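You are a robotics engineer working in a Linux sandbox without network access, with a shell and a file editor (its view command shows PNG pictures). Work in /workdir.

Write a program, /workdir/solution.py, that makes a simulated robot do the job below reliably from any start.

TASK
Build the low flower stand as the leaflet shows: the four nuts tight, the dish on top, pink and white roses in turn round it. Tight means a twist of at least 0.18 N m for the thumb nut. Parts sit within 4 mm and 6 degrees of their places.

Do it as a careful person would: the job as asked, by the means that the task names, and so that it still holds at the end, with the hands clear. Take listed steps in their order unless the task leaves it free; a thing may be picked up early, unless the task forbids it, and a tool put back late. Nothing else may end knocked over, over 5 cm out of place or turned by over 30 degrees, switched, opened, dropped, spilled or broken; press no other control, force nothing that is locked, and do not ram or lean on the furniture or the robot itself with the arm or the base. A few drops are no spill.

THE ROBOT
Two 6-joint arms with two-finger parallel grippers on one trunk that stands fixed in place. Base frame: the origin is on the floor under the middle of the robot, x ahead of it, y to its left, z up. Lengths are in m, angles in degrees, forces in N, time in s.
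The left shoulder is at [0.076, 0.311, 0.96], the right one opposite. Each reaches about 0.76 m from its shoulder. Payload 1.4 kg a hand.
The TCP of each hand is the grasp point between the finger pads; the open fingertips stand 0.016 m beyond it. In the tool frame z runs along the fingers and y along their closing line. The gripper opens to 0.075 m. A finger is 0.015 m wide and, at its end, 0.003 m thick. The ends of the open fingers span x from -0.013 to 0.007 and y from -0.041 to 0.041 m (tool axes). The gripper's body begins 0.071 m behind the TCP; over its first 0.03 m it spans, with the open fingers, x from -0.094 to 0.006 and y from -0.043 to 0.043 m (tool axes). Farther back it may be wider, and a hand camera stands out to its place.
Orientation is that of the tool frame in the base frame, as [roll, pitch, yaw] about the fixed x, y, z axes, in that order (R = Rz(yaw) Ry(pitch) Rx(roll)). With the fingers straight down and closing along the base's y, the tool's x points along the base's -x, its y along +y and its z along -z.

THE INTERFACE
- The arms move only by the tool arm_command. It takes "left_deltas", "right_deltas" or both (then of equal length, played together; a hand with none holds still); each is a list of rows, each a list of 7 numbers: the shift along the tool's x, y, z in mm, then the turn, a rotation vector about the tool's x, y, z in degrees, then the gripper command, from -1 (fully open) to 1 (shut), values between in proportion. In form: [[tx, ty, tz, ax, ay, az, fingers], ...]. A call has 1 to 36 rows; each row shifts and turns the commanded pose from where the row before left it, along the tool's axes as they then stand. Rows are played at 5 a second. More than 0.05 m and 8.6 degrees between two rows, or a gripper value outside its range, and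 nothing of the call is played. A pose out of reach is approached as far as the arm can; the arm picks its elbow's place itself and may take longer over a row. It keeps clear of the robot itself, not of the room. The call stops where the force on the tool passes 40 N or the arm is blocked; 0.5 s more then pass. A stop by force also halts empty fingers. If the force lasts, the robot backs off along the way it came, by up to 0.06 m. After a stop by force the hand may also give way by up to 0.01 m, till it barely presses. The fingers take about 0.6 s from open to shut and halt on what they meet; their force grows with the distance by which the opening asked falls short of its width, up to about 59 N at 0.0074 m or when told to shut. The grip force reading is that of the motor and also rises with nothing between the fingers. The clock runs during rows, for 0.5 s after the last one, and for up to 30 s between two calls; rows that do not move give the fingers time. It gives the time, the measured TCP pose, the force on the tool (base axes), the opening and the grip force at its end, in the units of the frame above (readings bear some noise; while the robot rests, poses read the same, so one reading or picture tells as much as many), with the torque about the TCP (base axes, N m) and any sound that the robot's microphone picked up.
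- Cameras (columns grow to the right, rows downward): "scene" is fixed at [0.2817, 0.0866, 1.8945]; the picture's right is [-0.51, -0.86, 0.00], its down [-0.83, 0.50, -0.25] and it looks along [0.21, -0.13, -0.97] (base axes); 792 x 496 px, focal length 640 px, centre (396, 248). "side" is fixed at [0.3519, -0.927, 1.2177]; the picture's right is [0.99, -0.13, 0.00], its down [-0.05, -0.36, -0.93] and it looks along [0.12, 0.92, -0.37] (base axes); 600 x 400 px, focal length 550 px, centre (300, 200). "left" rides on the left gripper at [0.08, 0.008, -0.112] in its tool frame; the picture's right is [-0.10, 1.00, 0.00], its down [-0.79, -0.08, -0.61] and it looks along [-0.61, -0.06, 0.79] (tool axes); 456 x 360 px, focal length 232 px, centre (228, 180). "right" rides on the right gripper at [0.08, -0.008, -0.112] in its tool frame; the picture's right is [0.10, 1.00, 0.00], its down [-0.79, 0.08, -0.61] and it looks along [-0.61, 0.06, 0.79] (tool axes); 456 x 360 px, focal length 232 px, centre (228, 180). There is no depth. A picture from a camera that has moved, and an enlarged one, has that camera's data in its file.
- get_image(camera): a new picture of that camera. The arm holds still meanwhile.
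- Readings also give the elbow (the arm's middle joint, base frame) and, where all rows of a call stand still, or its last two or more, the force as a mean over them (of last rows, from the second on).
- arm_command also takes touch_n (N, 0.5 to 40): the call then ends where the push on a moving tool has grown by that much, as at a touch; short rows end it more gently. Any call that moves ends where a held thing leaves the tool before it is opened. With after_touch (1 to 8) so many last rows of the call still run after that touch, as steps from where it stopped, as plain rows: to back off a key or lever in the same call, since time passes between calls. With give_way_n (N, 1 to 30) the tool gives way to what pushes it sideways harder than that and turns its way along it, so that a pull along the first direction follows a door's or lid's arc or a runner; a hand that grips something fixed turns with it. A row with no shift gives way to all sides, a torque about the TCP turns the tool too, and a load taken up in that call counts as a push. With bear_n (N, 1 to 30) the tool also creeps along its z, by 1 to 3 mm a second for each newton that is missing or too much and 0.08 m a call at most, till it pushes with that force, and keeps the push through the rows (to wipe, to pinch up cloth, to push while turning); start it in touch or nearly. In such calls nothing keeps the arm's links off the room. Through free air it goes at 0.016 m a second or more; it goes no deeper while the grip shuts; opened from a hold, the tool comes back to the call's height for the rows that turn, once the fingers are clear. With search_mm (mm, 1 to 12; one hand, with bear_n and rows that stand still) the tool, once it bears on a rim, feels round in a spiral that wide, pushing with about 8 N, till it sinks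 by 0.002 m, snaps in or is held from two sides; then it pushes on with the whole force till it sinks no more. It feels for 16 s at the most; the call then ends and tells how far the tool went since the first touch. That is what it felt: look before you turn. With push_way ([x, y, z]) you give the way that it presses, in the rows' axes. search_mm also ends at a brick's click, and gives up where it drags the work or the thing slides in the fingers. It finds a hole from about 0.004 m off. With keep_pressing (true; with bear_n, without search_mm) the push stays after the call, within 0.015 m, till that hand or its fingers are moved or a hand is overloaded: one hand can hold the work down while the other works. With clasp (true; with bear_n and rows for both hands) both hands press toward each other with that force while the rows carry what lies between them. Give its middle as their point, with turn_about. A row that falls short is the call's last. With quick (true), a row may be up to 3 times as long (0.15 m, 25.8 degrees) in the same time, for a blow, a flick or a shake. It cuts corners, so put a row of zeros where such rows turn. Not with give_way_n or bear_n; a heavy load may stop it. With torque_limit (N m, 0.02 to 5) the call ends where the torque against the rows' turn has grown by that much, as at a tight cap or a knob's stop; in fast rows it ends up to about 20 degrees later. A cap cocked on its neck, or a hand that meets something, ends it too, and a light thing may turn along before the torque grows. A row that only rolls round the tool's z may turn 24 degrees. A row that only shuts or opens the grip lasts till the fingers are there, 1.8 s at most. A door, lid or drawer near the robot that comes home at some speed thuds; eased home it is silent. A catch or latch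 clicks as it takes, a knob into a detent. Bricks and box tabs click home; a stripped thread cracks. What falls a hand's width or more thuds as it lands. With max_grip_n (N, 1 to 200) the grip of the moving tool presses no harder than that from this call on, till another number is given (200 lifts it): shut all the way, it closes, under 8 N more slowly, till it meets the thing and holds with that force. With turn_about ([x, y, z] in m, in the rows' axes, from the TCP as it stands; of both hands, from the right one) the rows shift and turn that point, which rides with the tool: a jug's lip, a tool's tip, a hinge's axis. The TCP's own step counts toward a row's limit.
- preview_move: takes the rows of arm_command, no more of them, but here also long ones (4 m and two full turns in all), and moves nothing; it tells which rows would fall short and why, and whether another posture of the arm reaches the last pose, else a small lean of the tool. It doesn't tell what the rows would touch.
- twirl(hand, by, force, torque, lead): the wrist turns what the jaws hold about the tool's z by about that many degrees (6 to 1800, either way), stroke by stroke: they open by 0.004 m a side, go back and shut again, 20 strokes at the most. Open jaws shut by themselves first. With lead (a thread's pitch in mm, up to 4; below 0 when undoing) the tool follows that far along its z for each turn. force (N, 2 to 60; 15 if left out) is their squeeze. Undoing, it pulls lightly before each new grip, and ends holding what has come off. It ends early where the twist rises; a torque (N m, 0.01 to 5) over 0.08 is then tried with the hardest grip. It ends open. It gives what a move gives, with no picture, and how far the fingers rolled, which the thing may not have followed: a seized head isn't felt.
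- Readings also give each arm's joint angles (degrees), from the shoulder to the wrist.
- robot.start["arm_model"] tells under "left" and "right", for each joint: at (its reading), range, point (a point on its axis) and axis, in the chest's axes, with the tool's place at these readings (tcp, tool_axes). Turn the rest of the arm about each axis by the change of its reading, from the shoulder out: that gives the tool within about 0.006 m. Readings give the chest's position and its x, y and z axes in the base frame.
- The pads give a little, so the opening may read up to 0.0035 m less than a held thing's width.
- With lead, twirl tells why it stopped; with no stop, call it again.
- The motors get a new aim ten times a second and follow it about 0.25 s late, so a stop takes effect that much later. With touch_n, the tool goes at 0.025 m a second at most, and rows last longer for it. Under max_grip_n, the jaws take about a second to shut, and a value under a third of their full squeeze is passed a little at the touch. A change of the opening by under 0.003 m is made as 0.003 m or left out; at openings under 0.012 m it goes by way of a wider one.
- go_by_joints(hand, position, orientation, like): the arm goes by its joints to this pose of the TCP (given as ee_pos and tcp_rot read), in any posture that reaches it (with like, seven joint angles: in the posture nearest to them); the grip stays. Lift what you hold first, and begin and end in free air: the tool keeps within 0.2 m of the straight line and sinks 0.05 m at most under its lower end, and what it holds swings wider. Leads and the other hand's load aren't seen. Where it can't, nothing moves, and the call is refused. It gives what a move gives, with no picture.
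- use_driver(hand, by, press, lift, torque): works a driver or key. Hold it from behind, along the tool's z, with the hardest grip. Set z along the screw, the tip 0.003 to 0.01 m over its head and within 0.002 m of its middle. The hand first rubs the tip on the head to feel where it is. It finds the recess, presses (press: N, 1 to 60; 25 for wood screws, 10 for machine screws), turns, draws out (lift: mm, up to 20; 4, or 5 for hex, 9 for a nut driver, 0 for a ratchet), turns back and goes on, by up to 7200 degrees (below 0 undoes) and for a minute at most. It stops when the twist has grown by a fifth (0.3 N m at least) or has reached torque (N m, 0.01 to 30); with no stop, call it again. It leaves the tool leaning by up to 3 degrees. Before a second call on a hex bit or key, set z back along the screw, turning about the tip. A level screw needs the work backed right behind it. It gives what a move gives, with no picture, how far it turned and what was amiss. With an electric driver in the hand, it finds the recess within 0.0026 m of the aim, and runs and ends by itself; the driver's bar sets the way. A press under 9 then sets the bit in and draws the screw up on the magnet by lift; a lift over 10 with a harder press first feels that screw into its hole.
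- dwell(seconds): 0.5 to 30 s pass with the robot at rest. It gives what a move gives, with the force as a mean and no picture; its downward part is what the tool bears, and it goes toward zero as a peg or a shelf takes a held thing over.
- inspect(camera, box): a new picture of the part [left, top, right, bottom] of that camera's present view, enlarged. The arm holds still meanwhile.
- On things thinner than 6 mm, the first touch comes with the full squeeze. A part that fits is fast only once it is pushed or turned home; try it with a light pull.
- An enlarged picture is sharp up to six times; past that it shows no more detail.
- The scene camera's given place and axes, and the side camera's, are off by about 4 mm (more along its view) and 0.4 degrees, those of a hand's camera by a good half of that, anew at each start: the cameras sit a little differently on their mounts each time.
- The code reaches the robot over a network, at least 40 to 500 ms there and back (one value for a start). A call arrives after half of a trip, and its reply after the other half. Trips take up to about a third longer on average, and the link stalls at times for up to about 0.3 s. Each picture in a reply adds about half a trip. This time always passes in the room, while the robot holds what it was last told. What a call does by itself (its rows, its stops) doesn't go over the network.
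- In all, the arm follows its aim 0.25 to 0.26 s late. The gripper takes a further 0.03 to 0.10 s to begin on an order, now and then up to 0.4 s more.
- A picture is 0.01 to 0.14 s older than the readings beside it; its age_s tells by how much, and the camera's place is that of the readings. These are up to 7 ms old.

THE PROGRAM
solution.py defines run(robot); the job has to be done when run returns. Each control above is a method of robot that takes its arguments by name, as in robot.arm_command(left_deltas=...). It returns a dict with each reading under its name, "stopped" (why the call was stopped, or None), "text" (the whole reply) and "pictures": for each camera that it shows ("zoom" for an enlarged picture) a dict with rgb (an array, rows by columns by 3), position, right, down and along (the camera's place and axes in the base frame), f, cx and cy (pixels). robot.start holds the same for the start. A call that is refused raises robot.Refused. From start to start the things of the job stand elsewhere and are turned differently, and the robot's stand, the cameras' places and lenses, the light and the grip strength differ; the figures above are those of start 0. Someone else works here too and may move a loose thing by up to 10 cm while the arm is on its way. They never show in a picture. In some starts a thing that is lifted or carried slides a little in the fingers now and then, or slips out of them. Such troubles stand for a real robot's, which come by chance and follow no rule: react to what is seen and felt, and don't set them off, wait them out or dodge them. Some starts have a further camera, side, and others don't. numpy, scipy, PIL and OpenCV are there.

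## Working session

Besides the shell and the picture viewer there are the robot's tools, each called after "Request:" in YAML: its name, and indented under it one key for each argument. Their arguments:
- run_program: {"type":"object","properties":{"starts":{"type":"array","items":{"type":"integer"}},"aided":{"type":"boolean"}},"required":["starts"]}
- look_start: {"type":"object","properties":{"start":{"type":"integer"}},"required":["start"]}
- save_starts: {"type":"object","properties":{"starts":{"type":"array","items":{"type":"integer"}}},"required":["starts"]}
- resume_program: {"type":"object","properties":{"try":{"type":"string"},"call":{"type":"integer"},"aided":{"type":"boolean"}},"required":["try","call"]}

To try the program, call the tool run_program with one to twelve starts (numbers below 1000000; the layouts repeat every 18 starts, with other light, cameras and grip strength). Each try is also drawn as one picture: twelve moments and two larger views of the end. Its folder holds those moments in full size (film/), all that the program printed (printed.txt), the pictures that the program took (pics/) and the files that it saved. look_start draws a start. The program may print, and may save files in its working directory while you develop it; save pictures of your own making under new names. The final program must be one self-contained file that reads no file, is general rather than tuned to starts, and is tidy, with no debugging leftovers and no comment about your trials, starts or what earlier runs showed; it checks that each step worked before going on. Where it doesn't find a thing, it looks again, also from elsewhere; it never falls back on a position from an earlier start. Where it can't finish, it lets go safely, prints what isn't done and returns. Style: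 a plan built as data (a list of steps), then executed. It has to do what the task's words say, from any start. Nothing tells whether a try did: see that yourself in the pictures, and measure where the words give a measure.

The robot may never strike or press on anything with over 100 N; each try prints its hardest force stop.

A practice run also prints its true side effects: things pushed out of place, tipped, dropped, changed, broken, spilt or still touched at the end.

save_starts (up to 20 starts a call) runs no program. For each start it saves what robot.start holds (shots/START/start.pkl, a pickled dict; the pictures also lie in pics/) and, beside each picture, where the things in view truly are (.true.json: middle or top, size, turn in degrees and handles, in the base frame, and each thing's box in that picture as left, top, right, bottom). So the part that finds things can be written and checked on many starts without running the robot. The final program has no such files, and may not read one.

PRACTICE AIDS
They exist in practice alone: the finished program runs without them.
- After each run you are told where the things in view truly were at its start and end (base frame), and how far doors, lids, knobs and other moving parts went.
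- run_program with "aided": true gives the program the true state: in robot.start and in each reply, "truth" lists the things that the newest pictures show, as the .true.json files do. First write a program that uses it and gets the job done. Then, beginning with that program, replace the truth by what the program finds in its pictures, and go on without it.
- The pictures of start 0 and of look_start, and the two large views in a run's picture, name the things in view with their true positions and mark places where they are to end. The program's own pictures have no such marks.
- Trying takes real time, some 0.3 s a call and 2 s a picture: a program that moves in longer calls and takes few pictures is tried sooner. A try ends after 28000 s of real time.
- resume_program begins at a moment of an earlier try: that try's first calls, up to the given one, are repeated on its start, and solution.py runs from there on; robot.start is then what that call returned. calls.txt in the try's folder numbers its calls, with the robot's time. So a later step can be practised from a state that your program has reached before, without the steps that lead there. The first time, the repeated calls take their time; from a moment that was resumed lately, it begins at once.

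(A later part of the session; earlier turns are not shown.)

View /tmp/m.jpg

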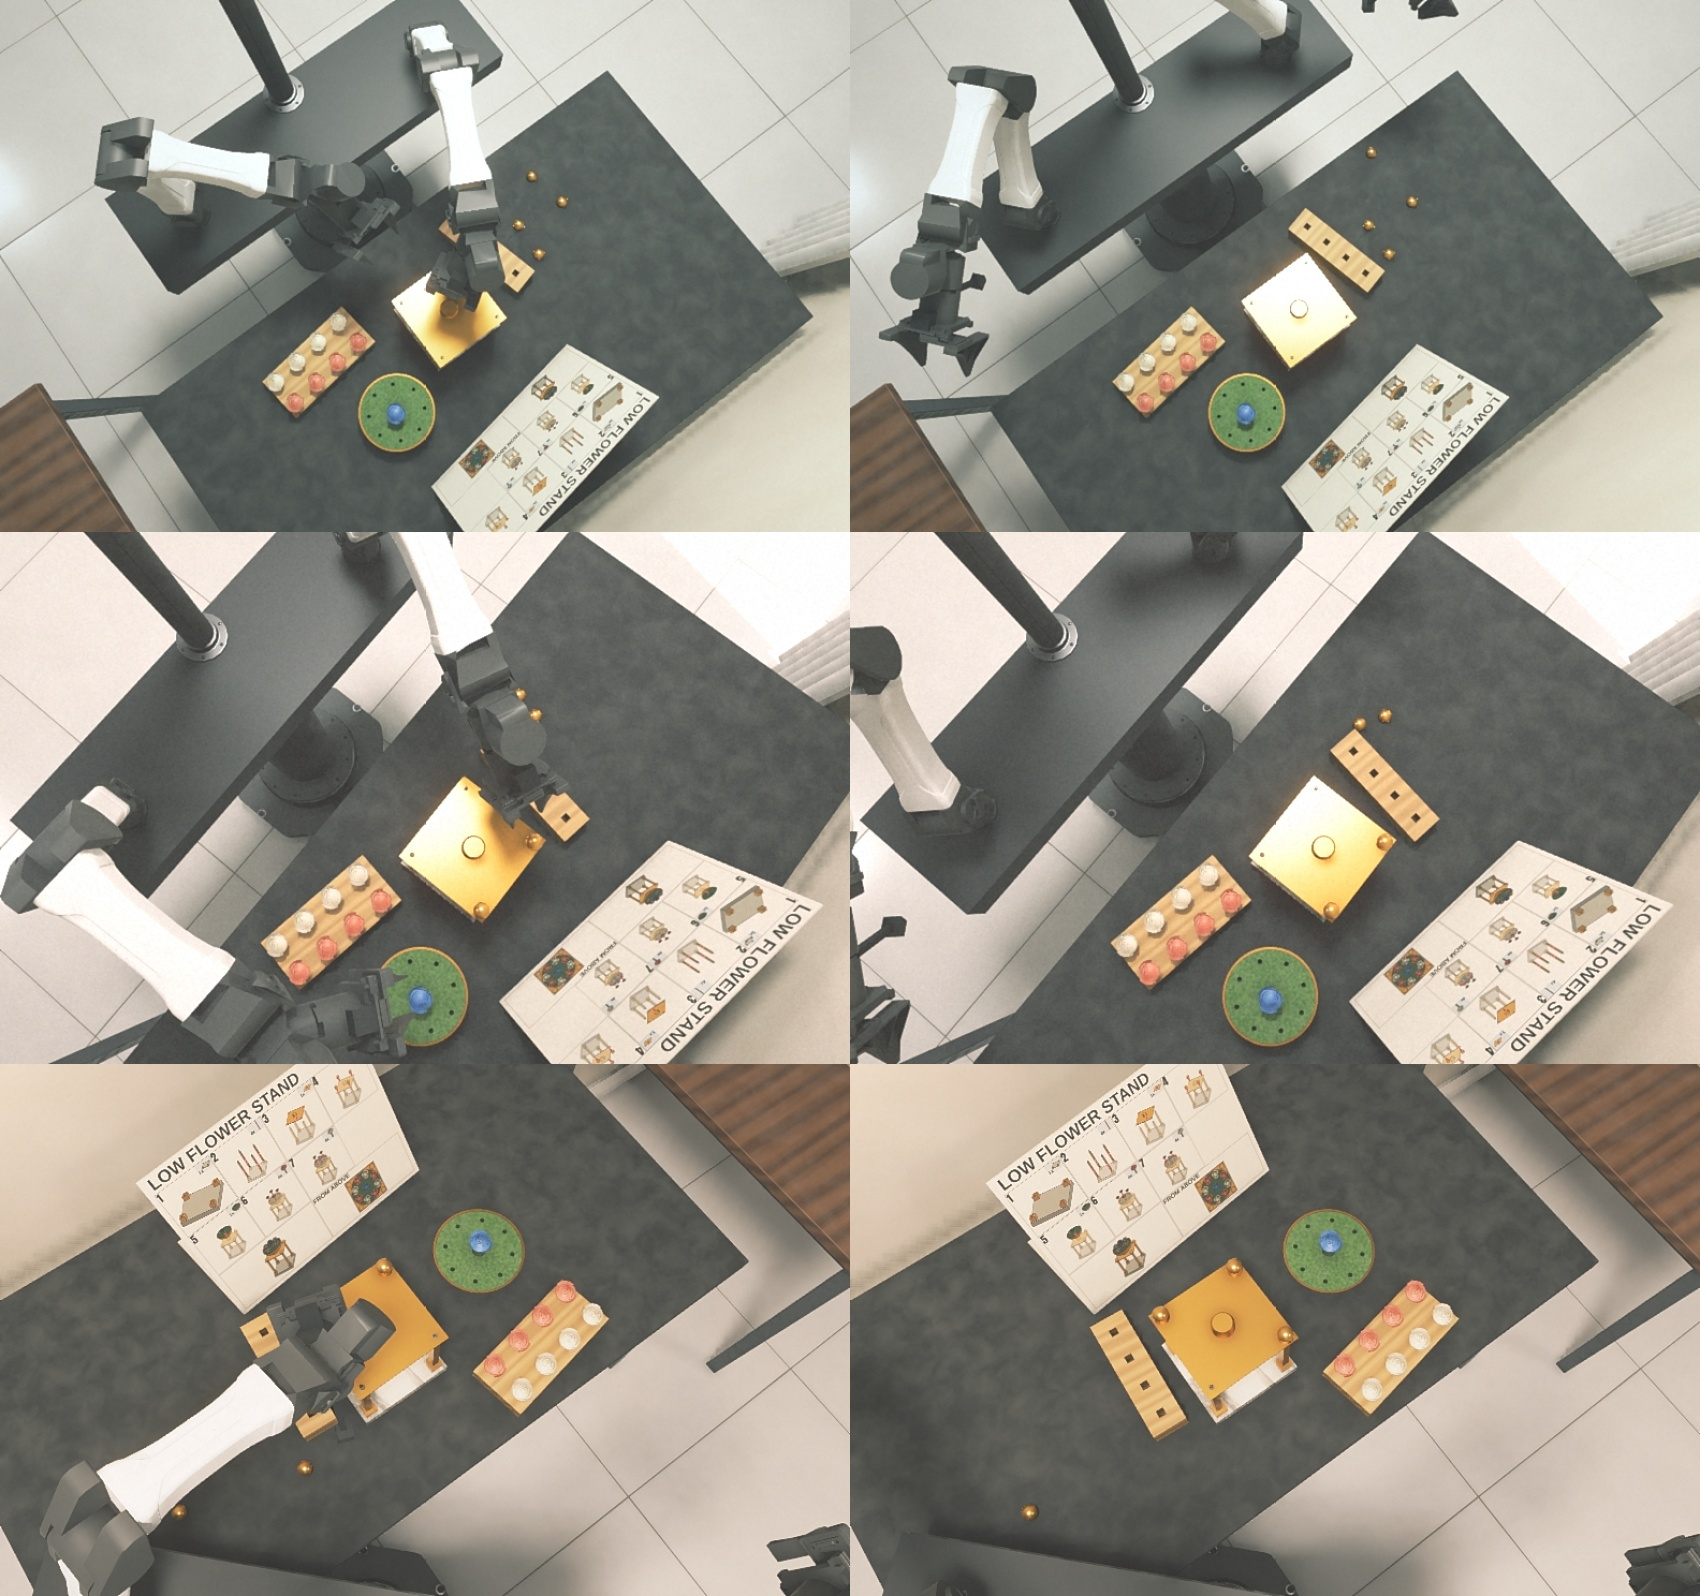

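```bash
cd /workdir; sed -n 562,606p runs/030_start50/log.txt | cut -c1-220; echo ...; sed -n 812,826p runs/030_start50/log.txt | cut -c1-220; echo; sed -n 1228,1300p runs/030_start43/log.txt | cut -c1-220
```

```text
[388 739]   stand 228 166 [-0.12 -0.25 -0.03  0.02 -0.05  0.04]
[388 739] look [('nut', [(65, 44), (53, 41)], array([ 0.03, -1.  , -0.36,  0.75,  0.27,  0.  ]))]
[388 739] height [ 0.03 -1.   -0.24  0.81 -0.04] 118 85
[388 739] DONE nut 1 280
[388 739] CHECKPOINT nut 2
[392 739] fetch nut left 0.82 [0.27 0.32 0.74] 35
[394 745] route left 0.08 0.04 [30.   25.22]
[397 755] lock left 39 0 [-0.  0.  0. -0. -0.  0.]
[397 755] lock left 29 3 [  8.92 -12.7  -24.86  -0.79  -0.17  -0.23]
[397 755] TROUBLE the nut is not where it was 
[399 757] route left 0 0 [26.94 30.  ]
[402 765] route right 0 0 [30. 30.]
[405 772]   closer nut 0 78 [ 0. -0.  0.  0. -0. -0.]
[409 772]   closer nut 0 78 [ 0. -0.  0. -0.  0.  0.]
[410 772]   identify (167, 267) 0.0 []
[411 772]   identify (155, 272) 0.0 []
[412 772]   identify (142, 277) 0.0 []
[413 772]   identify (137, 288) 0.0 []
[414 772]   identify (142, 298) 0.0 []
[415 772]   identify (152, 283) 0.0 []
[415 772] SEARCH nut scene [0. 0. 0. 0. 0. 0.] None
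[415 772] MISSING nut False
[415 772] fetch nut left 0.82 [0.27 0.32 0.74] 35
[417 782] route left 0 0 [30.   25.22]
[419 787] lock left 39 0 [-0.    0.01  0.01  0.    0.    0.  ]
[419 787] lock left 37 2 [ -8.98  -7.26 -23.19  -0.52   0.4    0.12]
[419 787] TROUBLE the nut is not where it was 
[421 790] route left 0 0 [22.74 30.  ]
[425 796]   closer nut 0 78 [ 0. -0.  0.  0. -0. -0.]
[429 796]   closer nut 0 78 [-5.64 -0.87 -0.    0.   -0.   -0.  ]
[429 796] SEARCH nut scene [] None
[429 796] MISSING nut False
[429 796] fetch nut left 0.82 [0.24 0.18 0.74] 35
[431 806] route left 0 0 [30.   16.04]
[433 813] lock left 230 189 [ 0.72  1.1   0.32 -0.03 -0.03  0.38]
[433 813]   stand 82 74 [-0.26  0.18 -0.34  0.04 -0.04  0.04]
[433 813] look [('nut', [(41, 38)], array([ 0.41,  0.3 , -0.  , -0.  ,  0.  , -0.  ]))]
[435 816] lock left 283 217 [ 0.24  0.58 -0.08  0.    0.    0.11]
[435 816]   stand 145 118 [-0.25  0.64 -0.11  0.03 -0.02 -0.02]
[435 816] look [('nut', [(32, 27)], array([-0.26, -0.03, -0.  , -0.  ,  0.  , -0.  ]))]
[436 818]    settle [ 2.98 -0.64  2.08 -0.01 -0.66  0.21]
[437 822]    settle [ 1.33 -0.58  0.57 -0.08 -0.42 -0.06]
[437 822] settle miss [ 1.33 -0.58  0.57 -0.08 -0.42 -0.06] [-0.04 -0.07  0.02 -0.16  0.02 -0.  ]
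[438 823] shut 0.0243 24.1 [ 0.95 -0.65  0.57 -0.08 -0.34 -0.12]
[439 825] lifted 0.0241 23.0
...
[604 1343]   shivered [ 0.9   0.5  -0.4   0.06 -0.02  0.25] [ 2.02  3.87  0.65  1.09 -1.31  2.22]
[605 1344]   twist [ 3.9   1.3   1.2  -0.04  0.12  0.55] [ 2.82  5.04  1.07  0.97 -1.51  2.82] 0.0238
[606 1346]   shivered [ 1.    0.5   0.2  -0.02 -0.01  0.41] [ 2.93  4.84  0.75  0.98 -1.46  2.39]
[609 1350] lock right 761 582 [-0.26  1.14  0.24  0.08 -0.04  0.27]
[609 1350]   stand 698 546 [-0.08  0.05  0.07 -0.04 -0.04  0.  ]
[609 1350] look [('nut', [(47, 34)], array([ 0.3 , -0.02, -0.64, -0.86,  0.37, -0.  ]))]
[609 1350] height [ 0.3  -0.02 -0.64 -0.67  0.69] 47 34
[609 1350] DONE nut 3 317
[609 1350] CHECKPOINT nut 4
[611 1350]   closer rose rack 31 40 [-0.22 -0.28 -0.    0.   -0.    0.31]
[612 1350]   closer nut 0 78 [ 0. -0.  0. -0.  0.  0.]
[613 1353] route right 0 0 [30. 30.]
[616 1361]   closer nut 0 78 [ 0. -0.  0.  0. -0. -0.]
[617 1361]   identify (325, 268) 0.177 []
[618 1361]   identify (310, 232) 0.177 [(0.17, 0)]

[853 1848] look [('dish', [(130, 107), (148, 117)], array([-0.05, -0.21, -0.  , -0.  ,  0.  , -0.46]))]
[853 1848] dish [ 0.55 -0.    0.92] 0.9806951599492452
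[854 1853]    settle [ 0.73  0.08  0.22 -0.05 -0.1   0.34]
[856 1853] lock left 238 158 [-0.48 -0.78 -0.32 -0.07 -0.03 -0.05]
[856 1853]   stand 192 148 [-0.08 -0.    0.04 -0.02 -0.01  0.04]
[856 1853] lock right 148 83 [-0.02  0.07  0.18  0.08 -0.07  0.01]
[856 1853] lock right 147 91 [-0.4   0.37 -0.64  0.24 -0.28 -0.11]
[856 1853]   stand 100 74 [-0.05 -0.01  0.03  0.01 -0.05  0.02]
[856 1853] look [('rose', [(45, 34), (37, 20)], array([ 0.84, -0.71,  0.08, -1.19, -0.83, -0.  ]))]
[856 1853] hover [0.32 1.66 0.47 1.22 0.77 0.38] [-0.06  0.07 -0.11  0.04  0.02  0.09]
[856 1853]    settle [0.32 1.66 0.47 1.22 0.77 0.38]
[857 1858]    settle [-0.24 -0.33 -1.45  0.09  0.01  0.07]
[859 1858] lock left 231 155 [ 0.33  0.75  0.51  0.01 -0.03  0.01]
[859 1858]   stand 183 134 [-0.1   0.06  0.09 -0.03 -0.01  0.05]
[859 1858] lock right 148 85 [ 0.09  0.14  0.2   0.08 -0.04  0.01]
[859 1858] lock right 148 94 [-0.07  0.17 -0.42  0.23 -0.23  0.01]
[859 1858]   stand 101 72 [ 0.01 -0.08  0.    0.03 -0.03  0.02]
[859 1858] look [('rose', [(48, 40), (35, 27)], array([ 0.97, -0.34,  0.67, -0.65, -2.01,  0.  ]))]
[859 1858] hover [-1.59 -0.73 -2.61  0.74  2.07  0.04] [-0.08  0.09 -0.01 -0.03  0.1   0.07]
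[859 1858]    settle [-1.59 -0.73 -2.61  0.74  2.07  0.04]
[860 1862]    settle [ 0.06 -1.05  1.13 -0.12 -0.13 -0.15]
[861 1865]    settle [ 0.43 -0.65  1.87 -0.14 -0.35 -0.09]
[863 1865] lock left 255 175 [-0.1   0.02 -0.37 -0.05 -0.03  0.02]
[863 1865]   stand 192 149 [-0.1   0.03  0.07 -0.02 -0.01  0.07]
[863 1865] lock right 144 82 [ 0.11  0.21  0.41  0.08 -0.04  0.01]
[863 1865] lock right 144 86 [-1.15  0.18  0.11  0.16 -0.41 -0.18]
[863 1865]   stand 97 62 [-0.04 -0.    0.02  0.02 -0.03  0.01]
[863 1865] look [('rose', [(45, 33), (35, 31)], array([ 0.3 ,  0.05,  0.16,  0.01, -0.74, -0.  ]))]
[863 1865] hover [ 0.23 -0.68  2.04 -0.08  0.42 -0.11] [-0.12  0.19 -0.42  0.08  0.06  0.12]
[864 1870] dipped [ 3.59 -1.14 -2.82 -0.24 -0.99 -0.25]
[867 1871] lock left 219 148 [-0.32 -0.23  0.78 -0.06 -0.07 -0.03]
[867 1871]   stand 175 135 [-0.11  0.03  0.07 -0.04 -0.04  0.04]
[867 1871] lock right 147 82 [ 0.14  0.13  0.29  0.08 -0.06  0.02]
[867 1871] lock right 148 92 [-0.35  0.09  0.1   0.1  -0.3   0.07]
[867 1871]   stand 99 62 [-0.02 -0.01  0.    0.02 -0.03  0.03]
[867 1871] look [('rose', [(48, 35), (31, 26)], array([-0.11,  0.06,  0.41, -0.08, -0.53,  0.  ]))]
[867 1871] TROUBLE the rose lies badly in the fingers 
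[870 1876] route right 0 0 [30. 30.]
[873 1882]   closer rose rack 135 281 [-1.54  2.76 -0.    0.   -0.    0.56]
[874 1882]   closer post rack 0 0 [0. 0. 0. 0. 0. 0.]
[876 1882]   closer rose rack 135 281 [-1.52  2.75 -0.    0.   -0.    0.56]
[877 1882] FIND AGAIN rose rack [-0.47  2.38 -0.   -0.   -0.    1.47] 244 279
[877 1882] RELAY rose [0.39 0.03 0.75] 62
[878 1885] route by search left 57
[881 1897] lock left 111 103 [ 1.85  1.37 -1.09 -0.03 -0.01  0.41]
[881 1897]   stand 88 80 [ 0.07 -0.15 -0.24  0.   -0.02  0.04]
[881 1897] look [('rose', [(28, 27)], array([-0.86, -0.58, -1.18, -1.52,  1.51,  0.56]))]
[882 1900] sunk [-1.66 -1.75 -3.52 -0.99  0.28  0.32]
[887 1906]   closer rose rack 235 279 [-0.   -0.02 -0.   -0.   -0.    0.  ]
[888 1907] route by search left 1
[892 1919]   identify (312, 191) 0.266 [(0.44, 73), (0.43, 179), (0.35, 72), (0.35, 70), (0.29, 74)]
[893 1919]   identify (320, 220) 0.234 [(0.34, 71), (0.24, 70)]
[894 1919]   identify (313, 240) 0.266 [(0.34, 74), (0.33, 69), (0.32, 71), (0.32, 70), (0.31, 72)]
[895 1919]   identify (322, 260) 0.234 [(0.48, 72), (0.38, 76), (0.36, 73), (0.35, 76), (0.33, 178)]
[896 1919]   identify (301, 209) 0.234 [(0.39, 70), (0.38, 69), (0.33, 75), (0.32, 74), (0.32, 178)]
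[897 1919]   identify (331, 202) 0.273 [(0.31, 72), (0.3, 74), (0.29, 70), (0.26, 72), (0.25, 71)]
[897 1919] SEARCH rose scene [0.44 0.34 0.34 0.48 0.39 0.31] (array([0.46, 0.06, 0.98]), 72)
[897 1919] MISSING rose True
[897 1919] TROUBLE a rose is nowhere to be seen 
[901 1925]   closer rose rack 237 279 [-0. -0. -0. -0. -0. -0.]
[903 1925]   identify (312, 191) 0.266 [(0.39, 73), (0.39, 179), (0.34, 73), (0.32, 72), (0.31, 70)]
[904 1925]   identify (320, 220) 0.234 [(0.29, 72), (0.26, 72)]
[905 1925]   identify (313, 240) 0.266 [(0.35, 74), (0.32, 73), (0.31, 69), (0.31, 72), (0.31, 69)]
[906 1925]   identify (322, 260) 0.234 [(0.37, 74), (0.36, 77), (0.34, 74), (0.32, 178), (0.28, 69)]
[907 1925]   identify (301, 209) 0.234 [(0.37, 71), (0.31, 178), (0.3, 74), (0.3, 73), (0.29, 72)]
[908 1925]   identify (331, 202) 0.273 [(0.32, 75), (0.28, 72), (0.28, 75), (0.28, 70), (0.27, 70)]
[908 1925] SEARCH rose scene [0.39 0.29 0.35 0.37 0.37 0.32] (array([ 0.61, -0.02,  1.01]), 73)
[908 1925] MISSING rose True
[908 1925] TROUBLE a rose is nowhere to be seen 
[912 1932]   closer rose rack 236 279 [ 0. -0. -0. -0. -0.  0.]
[914 1932]   identify (312, 191) 0.266 [(0.41, 71), (0.39, 178), (0.35, 73), (0.35, 72), (0.31, 69)]
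[915 1932]   identify (320, 220) 0.234 [(0.33, 70), (0.32, 76)]
[916 1932]   identify (313, 240) 0.266 [(0.39, 74), (0.34, 72), (0.34, 71), (0.32, 72), (0.32, 72)]
```

```bash
cd /workdir; cat dev/find.py dev/parts.py
```

```text
# ---------------------------------------------------------------- spotting things by their colours

GRID = np.stack(np.meshgrid(np.arange(0.05, 1.0, 0.003), np.arange(-0.75, 0.8, 0.003), indexing="ij"), -1)


def ramp(x, low, high):
    return np.clip((x - low) / (high - low), 0, 1)


def tints(rgb):
    """How much each place of a view from above looks like each tint."""
    r, g, b = np.moveaxis(rgb, -1, 0)
    bright = np.maximum((r + g + b) / 3, 1)
    ground = cv2.morphologyEx(cv2.GaussianBlur(bright, (0, 0), 2), cv2.MORPH_OPEN, np.ones((61, 61)))
    light, warm = ramp(bright / ground, 1.3, 1.7), ramp((r - b) / bright, 0.16, 0.34)
    dark = (1 - light) * (1 - warm)
    return {"dark": dark * ramp(ground, 170, 140), "any": 1 - dark, "gold": 0.4 * (1 - dark) + 0.6 * warm,
            "pale": light * (1 - ramp((r - b) / bright, 0.18, 0.3)), "green": ramp((2 * g - r - b) / bright, 0.35, 0.55),
            "bright": ramp(bright / np.percentile(bright, 25), 1.3, 1.7)}


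def oblong(half_x, half_y, n):
    """Points round an oblong, n a side."""
    s = np.linspace(-1, 1, n, endpoint=False)
    one = np.ones(n)
    return np.vstack([np.column_stack(side) for side in ((s, one), (one, -s), (-s, -one), (-one, s))]) * [half_x, half_y]


def circle(radius, n):
    return np.array([radius * heading(2 * math.pi * k / n)[:2] for k in range(n)])


def patch(half_x, half_y, rim):
    inside = np.vstack([oblong(half_x - 7, half_y - 7, 7), oblong(0.6 * half_x, 0.3 * half_y, 2)])
    return inside, oblong(half_x + rim, half_y + rim, 6)


# name: tint, level (mm), angle after which it looks the same (degrees), points of that tint, points on the table
LOOKS = {
    "dish": ("green", 58, 0, np.vstack([circle(68, 16), circle(42, 8)]), circle(90, 20)),
    "plate": ("any", 3, 90, *patch(80, 80, 8)),
    "base": ("pale", 20, 90, np.vstack([oblong(74, 40, 3), oblong(40, 74, 3)]), oblong(92, 92, 6)),
    "rose rack": ("any", 24, 180, *patch(115, 52, 15)),
    "post rack": ("gold", 32, 180, *patch(112, 31, 12)),
    "leaflet": ("bright", 0, 360, np.array([(12, y) for y in range(-190, 191, 38)]),
                np.array([(-12, y) for y in range(-200, 201, 80)] + [(x, y) for x in range(10, 41, 6) for y in (-245, 245)])),
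    "nut": ("gold", 12, 0, np.vstack([circle(7, 8), circle(3, 4)]), circle(20, 12)),
}


def spot(view, name, known, where=True):
    """Scores and poses at which a thing may stand on the table, in what the known bodies leave in sight."""
    tint, level, period, inside, outside = LOOKS[name]
    points = np.dstack([GRID, np.full(GRID.shape[:2], TABLE + level * MM)])
    maps = tints(view.colours(view.project(points)))
    coarse = points[::2, ::2]
    seen = view.shows(coarse.reshape(-1, 3), known).reshape(coarse.shape[:2]).astype(np.uint8)
    seen = cv2.erode(cv2.resize(seen, GRID.shape[1::-1], interpolation=cv2.INTER_NEAREST), np.ones((3, 3))) > 0
    layers = [(np.pad(np.where(seen, maps[t], unseen), 90).astype(np.float32), offsets)
              for t, unseen, offsets in ((tint, 0.2, inside), ("dark", 0.7, outside))]
    yaws = np.arange(-period / 2, period / 2 + 0.1, 4) * DEG
    scores = np.full((len(yaws), *seen.shape), -1, np.float32)
    for score, yaw in zip(scores, yaws):
        for layer, offsets in layers:
            cells = np.round(offsets @ rot(UP * yaw)[:2, :2].T / 3).astype(int) + 90
            score += sum(layer[i:i + len(score), j:j + score.shape[1]] for i, j in cells) / len(cells)
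        score[:] = cv2.GaussianBlur(score, (0, 0), 1.0)
    best, found = np.where(where, scores.max(0), -1), []
    while len(found) < 4 and best.max() > max([0.45] + [score - 0.3 for score, _ in found]):
        i, j = np.unravel_index(np.argmax(best), best.shape)
        found.append((float(best[i, j]), upright((*GRID[i, j], TABLE), yaws[np.argmax(scores[:, i, j])])))
        best[norm(GRID - GRID[i, j]) < 0.8 * np.median(norm(outside)) * MM] = -1
    return found


# ---------------------------------------------------------------- the kit, in mm

def turned_part(profile, shape=None, outline=True):
    return (shape or Shape()).lathe(np.array(profile) * MM, outline=outline)


def block(half_x, half_y, height):
    return Shape().box(0, 0, half_x * MM, half_y * MM, 0, height * MM)


TABLE = 0.74
SOCKETS = [np.array([a * 66, b * 66, 0]) * MM for a, b in CORNERS]
HOLES = [58 * MM * heading((22.5 + 45 * k) * DEG) for k in range(8)]
POST_SLOTS = [np.array([x, 0, 8]) * MM for x in (-81, -27, 27, 81)]
ROSE_SLOTS = [np.array([x, y, 8]) * MM for x in (-90, -30, 30, 90) for y in (-30, 30)]
SOCKET_TOP, SOCKET_FLOOR, SHOULDER, STUD_TIP = 40 * MM, 4 * MM, 170 * MM, 184 * MM
PLATE_TOP, BOSS_TOP, FOAM, STEM_DEPTH = 3 * MM, 23 * MM, 58 * MM, 26 * MM
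THREAD, PITCH = 6 * MM, 1 * MM
# N m as the motors read it: the 0.18 that is asked for, and a margin for their friction that one reading or two need
TIGHT, FAIRLY_TIGHT = 0.33, 0.25


def base_shape():
    shape = block(82.5, 82.5, 20)
    for x, y, _ in SOCKETS:
        shape.box(x, y, 11 * MM, 11 * MM, 20 * MM, SOCKET_TOP).square(x, y, SOCKET_TOP, 6.15 * MM, 6.15 * MM)
    return shape


def plate_shape():
    shape = turned_part([(18, 3), (18, 18.5), (14.7, 23)], block(80, 80, 3))
    shape.ring(0, 0, PLATE_TOP, 18 * MM).ring(0, 0, BOSS_TOP, 14.7 * MM)
    for x, y, _ in SOCKETS:
        shape.ring(x, y, PLATE_TOP, 3.75 * MM)
    return shape


def dish_shape():
    shape = Shape()
    for profile in ([(33.8, 0), (33.8, 21)], [(62, 22), (68.7, 28), (79.1, 58)], [(12, 58), (12, 80.7)],
                    [(14.8, 80.7), (17.8, 88.5)]):
        turned_part(profile, shape)
    turned_part([(17.8, 88.5), (20, 95), (10, 104)], shape, outline=False)
    for radius, z in ((33.8, 0), (79.2, 58.7), (75.7, 58.7), (12, 58), (14.8, 80.7)):
        shape.ring(0, 0, z * MM, radius * MM)
    for x, y, _ in HOLES:
        shape.ring(x, y, FOAM, 4 * MM)
    return shape


def rose_shape():
    shape = turned_part([(14.6, 36.6), (16.3, 43)], turned_part([(3.3, 0.5), (3.3, 36.6)]))
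    turned_part([(16.3, 43), (19, 49), (10, 57)], shape, outline=False)
    return shape.ring(0, 0, 0, 2.7 * MM).ring(0, 0, 36.6 * MM, 14.6 * MM)


def nut_shape():
    shape = turned_part([(12.4, 0), (12.4, 13.3), (10.9, 16.8), (6.4, 20.6), (2, 22)])
    return shape.ring(0, 0, 0, 12.4 * MM).ring(0, 0, 13.3 * MM, 12.4 * MM)


def post_shape():
    shape = Shape().box(0, 0, 6 * MM, 6 * MM, 1 * MM, SHOULDER)
    shape.square(0, 0, 0, 5 * MM, 5 * MM)
    return turned_part([(2.9, 170), (2.9, 180), (0.8, 184)], shape)


def leaflet_shape():
    shape = Shape()
    left, right = (np.array([(0, y, 0), (102, y, 280), (204, y, 0)]) * MM for y in (207, -207))
    shape.lines += [(left[0], right[0]), (left[0], left[1]), (right[0], right[1]), (left[1], right[1])]
    return shape.lump(np.vstack([left, right]))


SHAPES = {"base": base_shape(), "plate": plate_shape(), "dish": dish_shape(), "rose": rose_shape(), "nut": nut_shape(),
          "post": post_shape(), "post rack": block(110, 30, 41), "rose rack": block(115.5, 52.7, 28),
          "leaflet": leaflet_shape()}
# The leans (degrees) at which a loose part comes to rest, first the one at which it is set down.
RESTS = {"post": (90, 0), "plate": (0, 10, 20, 32), "nut": (0, 90), "dish": (0, 39), "rose": (72, 0, 180)}

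TRUNK = Body("trunk", Shape().box(0, 0, 0.176, 0.44, 0.5, 0.868).box(0.06, 0.305, 0.054, 0.054, 0.86, 1.02)
             .box(0.06, -0.305, 0.054, 0.054, 0.86, 1.02), np.eye(4))


@functools.lru_cache(maxsize=None)
def gripper_shape(opening):
    """The fingers, their carriers and the housing in the tool frame, at an opening in whole mm."""
    shape = Shape()
    for side in (1, -1):
        def corners(*rows):
            return [np.array([x, side * (opening / 2 + y), z]) * MM for x, y, z in rows]
        tip = corners((6.2, 0, 15), (-5.7, 0, 15), (6.2, 2.9, 15), (-5.7, 2.9, 15))
        knee = corners((-27.5, 0, -14), (5.9, 7.8, -11.4), (6, 0, -14), (-27.5, 5, -14))
        root = corners((5.8, 26, -54.5), (6, 0, -55), (-80, 0, -55), (-80, 22, -55))
        shape.lump(tip + knee).lump(knee + root)
        shape.lines += [(tip[0], tip[1]), (tip[1], knee[0]), (tip[2], knee[1]), (knee[1], root[0]), (tip[0], tip[2])]
    for half, near, far in ((max(opening / 2 + 28, 45), -55, -71), (45, -71, -101)):
        shape.lump(np.array(list(itertools.product((-94, 7), (-half, half), (near, far)))) * MM)
    return shape
```

```bash
cd /workdir; cat dev/vis.py
```

```text
# ---------------------------------------------------------------- shapes

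CORNERS = [(1, 1), (-1, 1), (-1, -1), (1, -1)]
FACETS = unit(np.array([way for way in itertools.product((-1.0, 0.0, 1.0), repeat=3) if any(way)]))


class Shape:
    """Edges that a camera can see, and convex lumps that hide edges and stand in the way."""

    def __init__(self):
        self.lines, self.rings, self.skins, self.lumps, self.hulls = [], [], [], [], []

    def lump(self, corners):
        corners = np.asarray(corners, float)
        planes = np.unique(ConvexHull(corners).equations.round(7), axis=0)
        middle = (corners.min(0) + corners.max(0)) / 2
        self.lumps.append((planes, middle, norm(corners - middle).max()))
        self.hulls.append(corners[ConvexHull(corners).simplices])
        return self

    def ball(self, middle, radius):
        self.lumps.append((np.column_stack([FACETS, -FACETS @ middle - radius]), middle, 1.15 * radius))
        return self

    def square(self, x, y, z, half_x, half_y):
        corners = [np.array([x + a * half_x, y + b * half_y, z]) for a, b in CORNERS]
        self.lines += [(corners[i - 1], corners[i]) for i in range(4)]
        return corners

    def box(self, x, y, half_x, half_y, low, high):
        below, above = (self.square(x, y, z, half_x, half_y) for z in (low, high))
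        self.lines += list(zip(below, above))
        return self.lump(below + above)

    def ring(self, x, y, z, radius):
        self.rings.append((np.array([x, y, z]), radius))
        return self

    def lathe(self, profile, x=0.0, y=0.0, outline=True):
        """A convex solid of revolution; the profile lists (radius, height) from below."""
        if outline:
            self.skins += [(np.array([x, y, 0.0]), a, b) for a, b in zip(profile, profile[1:])]
        angles = np.arange(16) * math.pi / 8
        return self.lump([(x + r * math.cos(a), y + r * math.sin(a), z) for r, z in profile for a in angles])

    def edges(self, eye, step):
        """Points on the edges as seen from eye, about step apart, and their directions."""
        points, ways = [np.zeros((0, 3))], [np.zeros((0, 3))]

        def spread(length, least=2):
            n = int(np.clip(round(length / step), least, 48))
            return (np.arange(n) + 0.5) / n

        for a, b in self.lines:
            s = 0.1 + 0.8 * spread(math.dist(a, b))
            points.append(a + s[:, None] * (b - a))
            ways.append(np.tile(b - a, (len(s), 1)))
        for middle, radius in self.rings:
            s = 2 * math.pi * spread(2 * math.pi * radius, 10)
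            points.append(middle + radius * np.stack([np.cos(s), np.sin(s), 0 * s], 1))
            ways.append(np.stack([-np.sin(s), np.cos(s), 0 * s], 1))
        for middle, (r0, z0), (r1, z1) in self.skins:
            e = eye - middle
            cosine = (r0 + (r1 - r0) * (e[2] - z0) / (z1 - z0)) / max(math.hypot(e[0], e[1]), 1e-6)
            if abs(cosine) < 1:
                s = spread(math.hypot(r1 - r0, z1 - z0), 1)
                for sign in (1, -1):
                    out = heading(math.atan2(e[1], e[0]) + sign * math.acos(cosine))
                    a, b = middle + r0 * out + z0 * UP, middle + r1 * out + z1 * UP
                    points.append(a + s[:, None] * (b - a))
                    ways.append(np.tile(b - a, (len(s), 1)))
        return np.vstack(points), unit(np.vstack(ways))

    def bounds(self):
        """A ball round all the lumps."""
        corners = np.array([middle + sign * radius for _, middle, radius in self.lumps for sign in (1, -1)])
        centre = (corners.min(0) + corners.max(0)) / 2
        return centre, max(math.dist(middle, centre) + radius for _, middle, radius in self.lumps)

    def surface(self):
        """Points all over the lumps, the closer together the smaller the lump."""
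        points = []
        for triangles, (_, _, radius) in zip(self.hulls, self.lumps):
            step = np.clip(radius / 4, 5 * MM, 11 * MM)
            spread = [triangles.reshape(-1, 3)]
            for triangle in triangles:
                n = int(norm(triangle - np.roll(triangle, 1, 0)).max() / step) + 1
                spread.append(np.array([(i, j, n - i - j) for i in range(n + 1) for j in range(n + 1 - i)]) @ triangle / n)
            spread = np.vstack(spread)
            points.append(spread[np.unique(np.round(spread / step), axis=0, return_index=True)[1]])
        return np.vstack(points)

    def size(self):
        """How far the shape reaches from its middle."""
        return norm(self.surface - (self.surface.min(0) + self.surface.max(0)) / 2).max()

    def rested(self, R, p):
        """The pose with these axes in which the shape has its middle over p, and its lowest point level with p."""
        points = self.surface @ R.T
        return pose(R, p - np.append((points.min(0) + points.max(0))[:2] / 2, points[:, 2].min()))

    def hides(self, points, eye, margin=-0.15 * MM):
        hidden = np.zeros(len(points), bool)
        rays = eye - points
        lengths = (rays * rays).sum(1)
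        for planes, middle, radius in self.lumps:
            along = np.clip(((middle - points) * rays).sum(1) / lengths, 0, 1)
            near = np.flatnonzero(~hidden & (norm(points + along[:, None] * rays - middle) < radius + abs(margin)))
            if len(near):
                height = points[near] @ planes[:, :3].T + planes[:, 3] - margin
                rate = rays[near] @ planes[:, :3].T
                t = -height / np.where(np.abs(rate) < 1e-12, 1e-12, rate)
                enter = np.where(rate < 0, t, 0).max(1)
                leave = np.where(rate >= 0, t, 1).min(1)
                hidden[near] = np.maximum(enter, 0) < np.minimum(leave, 1)
        return hidden

    def clearance(self, points, beyond):
        """A lower bound of each point's distance from the lumps; a rough one past beyond."""
        gap = np.full(len(points), 1.0)
        for planes, middle, radius in self.lumps:
            rough = norm(points - middle) - radius
            near = rough < beyond
            if near.any():
                rough[near] = np.maximum(rough[near], (points[near] @ planes[:, :3].T + planes[:, 3]).max(1))
            gap = np.minimum(gap, rough)
        return gap


class Body:
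    """A shape at a pose. With a holder it rides on that body."""

    tint, lost = None, False

    def __init__(self, name, shape, T, holder=None, margin=-0.15 * MM):
        self.name, self.shape, self.holder, self.margin = name, shape, holder, margin
        self.T = T

    @property
    def T(self):
        return self.seat if self.holder is None else self.holder.T @ self.seat

    @T.setter
    def T(self, T):
        self.seat = T if self.holder is None else inv(self.holder.T) @ T

    @property
    def p(self):
        return self.T[:3, 3]

    def ride(self, holder):
        T, self.holder = self.T, holder
        self.T = T

    def lineage(self):
        return [self] + (self.holder.lineage() if self.holder else [])


# ---------------------------------------------------------------- pictures

PAD = 120


def camera_pose(picture):
    u, _, v = np.linalg.svd(np.column_stack([picture["right"], picture["down"], picture["along"]]))
    return pose(u @ v, picture["position"])


class View:
    """One picture. Its camera is a Body, shared by all pictures taken from that very place."""

    def __init__(self, picture, camera, screens=()):
        self.rgb = np.asarray(picture["rgb"], np.float32)
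        self.smooth = cv2.GaussianBlur(self.rgb, (0, 0), 0.7)
        self.f, self.centre = picture["f"], np.array([picture["cx"], picture["cy"]]) - 0.5
        self.size = np.array(self.rgb.shape[1::-1])
        self.camera, self.screens, self.maps = camera, list(screens), None

    def project(self, points):
        c = apply(inv(self.camera.T), points)
        return self.centre + self.f * c[..., :2] / np.maximum(c[..., 2:], 1e-3)

    def pixels(self, length, point):
        """How many pixels a length at that point spans."""
        return length * self.f / norm(point - self.camera.p)

    def ray(self, pixel):
        flat = (np.asarray(pixel, float) - self.centre) / self.f
        return np.concatenate([flat, np.ones_like(flat[..., :1])], -1) @ self.camera.T[:3, :3].T

    def on_level(self, pixel, z):
        ray = self.ray(pixel)
        return self.camera.p + ray * (z - self.camera.p[2]) / ray[..., 2:]

    def colours(self, pixels):
        pixels = np.asarray(pixels, np.float32)
        grid = pixels.reshape(pixels.shape[0], -1, 2)
        found = cv2.remap(self.smooth, grid[..., 0], grid[..., 1], cv2.INTER_CUBIC, borderMode=cv2.BORDER_REPLICATE)
        return found.reshape(*pixels.shape[:-1], 3)

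    def shows(self, points, bodies, border=4):
        pixels = self.project(points)
        seen = np.all((pixels > border) & (pixels < self.size - 1 - border), 1)
        seen &= (points - self.camera.p) @ self.camera.T[:3, 2] > 0.02
        for body in itertools.chain(bodies, self.screens):
            if seen.any():
                back = inv(body.T)
                seen[seen] = ~body.shape.hides(apply(back, points[seen]), apply(back, self.camera.p), body.margin)
        return seen

    def outline(self, body, bodies, spacing=6.0):
        """The visible edge points of a body and their directions, in the body's frame."""
        eye = apply(inv(body.T), self.camera.p)
        points, ways = body.shape.edges(eye, spacing * max(norm(eye), 0.1) / self.f)
        keep = norm(np.cross(ways, unit(points - eye))) > 0.15
        keep[keep] = self.shows(apply(body.T, points[keep]), bodies)
        return points[keep], ways[keep]

    def trace(self, body, points, ways):
        """Pixels and edge normals of such points, and how a shift of each point moves its edge."""
        R = self.camera.T[:3, :3]
        world = apply(body.T, points)
        c = (world - self.camera.p) @ R
        flat = c[:, :2] / c[:, 2:]
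        d = ways @ body.T[:3, :3].T @ R
        along = unit(d[:, :2] - flat * d[:, 2:])
        normals = along[:, ::-1] * [1, -1]
        slope = np.column_stack([normals, -(normals * flat).sum(1)]) * (self.f / c[:, 2:]) @ R.T
        return self.centre + self.f * flat, normals, world, slope

    def find_edges(self, pixels, normals, reach):
        """For each pixel, how far along its normal the likeliest edge lies, and how sure that is."""
        offsets = np.arange(-int(2 * reach) - 3, int(2 * reach) + 4) * 1.0
        sideways = np.array([-1.5, 0, 1.5])[None, None, :, None] * (normals[:, ::-1] * [1, -1])[:, None, None]
        profile = self.colours(pixels[:, None, None] + offsets[None, :, None, None] * normals[:, None, None]
                               + sideways).mean(2)
        steep = norm(profile[:, 2:] - profile[:, :-2]) / 2
        before, here, after = steep[:, :-2], steep[:, 1:-1], steep[:, 2:]
        where = offsets[2:-2] + 0.5 * (before - after) / np.minimum(before - 2 * here + after, -1e-6)
        sure = here ** 2 / (here ** 2 + 6.0 ** 2) * ((here >= before) & (here > after) & (here > 2.5))
        best = np.argmax(sure * np.exp(-0.5 * (where / reach) ** 2) * (1 + here / 100), 1)
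        rows = np.arange(len(pixels))
        return np.where(sure[rows, best] > 0, where[rows, best], 99.0), sure[rows, best]

    def edge_maps(self):
        """For twelve directions, how much each pixel looks like an edge with that normal."""
        if self.maps is None:
            dx, dy = (cv2.Sobel(self.smooth, cv2.CV_32F, *d, scale=1 / 8) for d in ((1, 0), (0, 1)))
            xx, xy, yy = (dx * dx).sum(2), (dx * dy).sum(2), (dy * dy).sum(2)
            self.maps = []
            for k in range(12):
                c, s = math.cos(k * math.pi / 12), math.sin(k * math.pi / 12)
                power = np.maximum(c * c * xx + 2 * c * s * xy + s * s * yy, 0)
                fits = power / (power + 8.0 ** 2) * (power / (xx + yy + 1e-3)) ** 3
                fits = cv2.GaussianBlur(fits, (0, 0), 0.8) - 0.7 * cv2.GaussianBlur(fits, (0, 0), 4.0)
                self.maps.append(np.pad(fits, PAD))
        return self.maps

    def best_shift(self, pixels, normals, reach):
        """The shift of up to reach pixels that lays these edges best on the picture's, and its score."""
        reach = int(min(reach, PAD - 20))
        maps = self.edge_maps()
        bins = np.round(np.arctan2(normals[:, 1], normals[:, 0]) * 12 / math.pi).astype(int) % 12
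        score = np.zeros((2 * reach + 1, 2 * reach + 1), np.float32)
        corners = np.clip(np.round(pixels), -19, self.size + 18).astype(int) + PAD - reach
        for k, (x, y) in zip(bins, corners):
            score += maps[k][y:y + 2 * reach + 1, x:x + 2 * reach + 1]
        y, x = np.mgrid[-reach:reach + 1, -reach:reach + 1]
        score *= 1 - 0.15 * (x ** 2 + y ** 2) / reach ** 2
        best = np.unravel_index(np.argmax(score), score.shape)
        return np.array([x[best], y[best]], float), float(score[best])


def doubt(shift, turn, height=None, lean=None):
    """The covariance of a pose in base axes, from standard deviations in mm and degrees."""
    height, lean = shift if height is None else height, turn if lean is None else lean
    return np.diag([shift * MM, shift * MM, height * MM, lean * DEG, lean * DEG, turn * DEG]) ** 2


def fit(views, targets, bodies, free, reaches=(4, 3, 2, 1.5, 1.2, 1.0), first=None):
    """Move the free bodies till the targets' edges lie on those in the views.

    free maps each to the doubt of its first seat. Returns, for each view and target, how many
    edge points are in sight and how many of them were found.
    """
    slots = {body: slice(6 * i, 6 * i + 6) for i, body in enumerate(free)}
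    first = first or {body: body.seat for body in free}
    trust = block_diag(*[np.linalg.inv(covariance) for covariance in free.values()])
    for turn, reach in enumerate(reaches):
        if turn % 2 == 0:
            outlines = {(v, b): v.outline(b, bodies) for v in views for b in targets}
        matches = []
        for (view, body), (points, ways) in outlines.items():
            if len(points):
                pixels, normals, _, _ = view.trace(body, points, ways)
                offsets, sure = view.find_edges(pixels, normals, reach)
                matches.append((view, body, points, ways, pixels + offsets[:, None] * normals, sure))
        for _ in range(2):
            H = trust.copy()
            g = trust @ np.concatenate([twist_to(body.T, body.T @ inv(body.seat) @ first[body]) for body in free])
            counts = {}
            for view, body, points, ways, found, sure in matches:
                pixels, normals, world, slope = view.trace(body, points, ways)
                error = ((found - pixels) * normals).sum(1)
                weight = sure / (1 + (error / (0.5 * reach)) ** 2) ** 2 / 0.7 ** 2
                A = np.zeros((len(points), len(trust)))
                for movers, sign in ((body.lineage(), 1), (view.camera.lineage(), -1)):
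                    for mover in filter(slots.get, movers):
                        A[:, slots[mover]] += sign * np.hstack([slope, np.cross(world - mover.p, slope)])
                H += A.T @ (A * weight[:, None])
                g += A.T @ (weight * error)
                counts[view, body] = (len(points), int(((np.abs(error) < 1.0) & (sure > 0.2)).sum()))
            step = np.linalg.solve(H, g)
            for body, slot in slots.items():
                body.T = nudged(body.T, step[slot])
    covariance = np.linalg.inv(H)
    for body, slot in slots.items():
        body.doubt = covariance[slot, slot]
    return counts


def seek(view, mover, covariance, targets, bodies, reach, guesses=None, tries=1):
    """Move one body till the targets lie on their edges, which may be up to reach pixels from a guess."""
    first, centre, found = mover.seat, mover.p, []
    outlines = [(b, *view.outline(b, bodies, 5.0)) for b in targets]
    if sum(len(points) for _, points, _ in outlines) < 8:
        return 0, 0
    for mover.T in guesses or [mover.T]:
        traces = [view.trace(*outline) for outline in outlines]
        pixels, normals, world = (np.vstack([t[i] for t in traces]) for i in range(3))
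        shift, score = view.best_shift(pixels, normals, reach)
        point, sign = world.mean(0), -1 if mover in view.camera.lineage() else 1
        slopes = (view.project(point + MM * np.eye(3)) - view.project(point)).T / MM
        A = sign * np.hstack([slopes, np.cross(point - centre, slopes)])
        found.append((score, nudged(mover.T, covariance @ A.T @ np.linalg.solve(A @ covariance @ A.T + np.eye(2), shift))))
    results = []
    for _, mover.T in sorted(found, key=lambda f: -f[0])[:tries]:
        counts = fit([view], targets, bodies, {mover: covariance}, (3, 2.5, 2, 1.5, 1.2, 1), {mover: first})
        results.append((tally(counts), mover.seat, mover.doubt))
    count, mover.seat, mover.doubt = max(results, key=lambda r: r[0][1])
    return count


def tally(counts, view=None, body=None):
    """Edge points in sight and edge points found, of one view or body or of all."""
    rows = [n for (v, b), n in counts.items() if view in (None, v) and body in (None, b)]
    return sum(n[0] for n in rows), sum(n[1] for n in rows)
```

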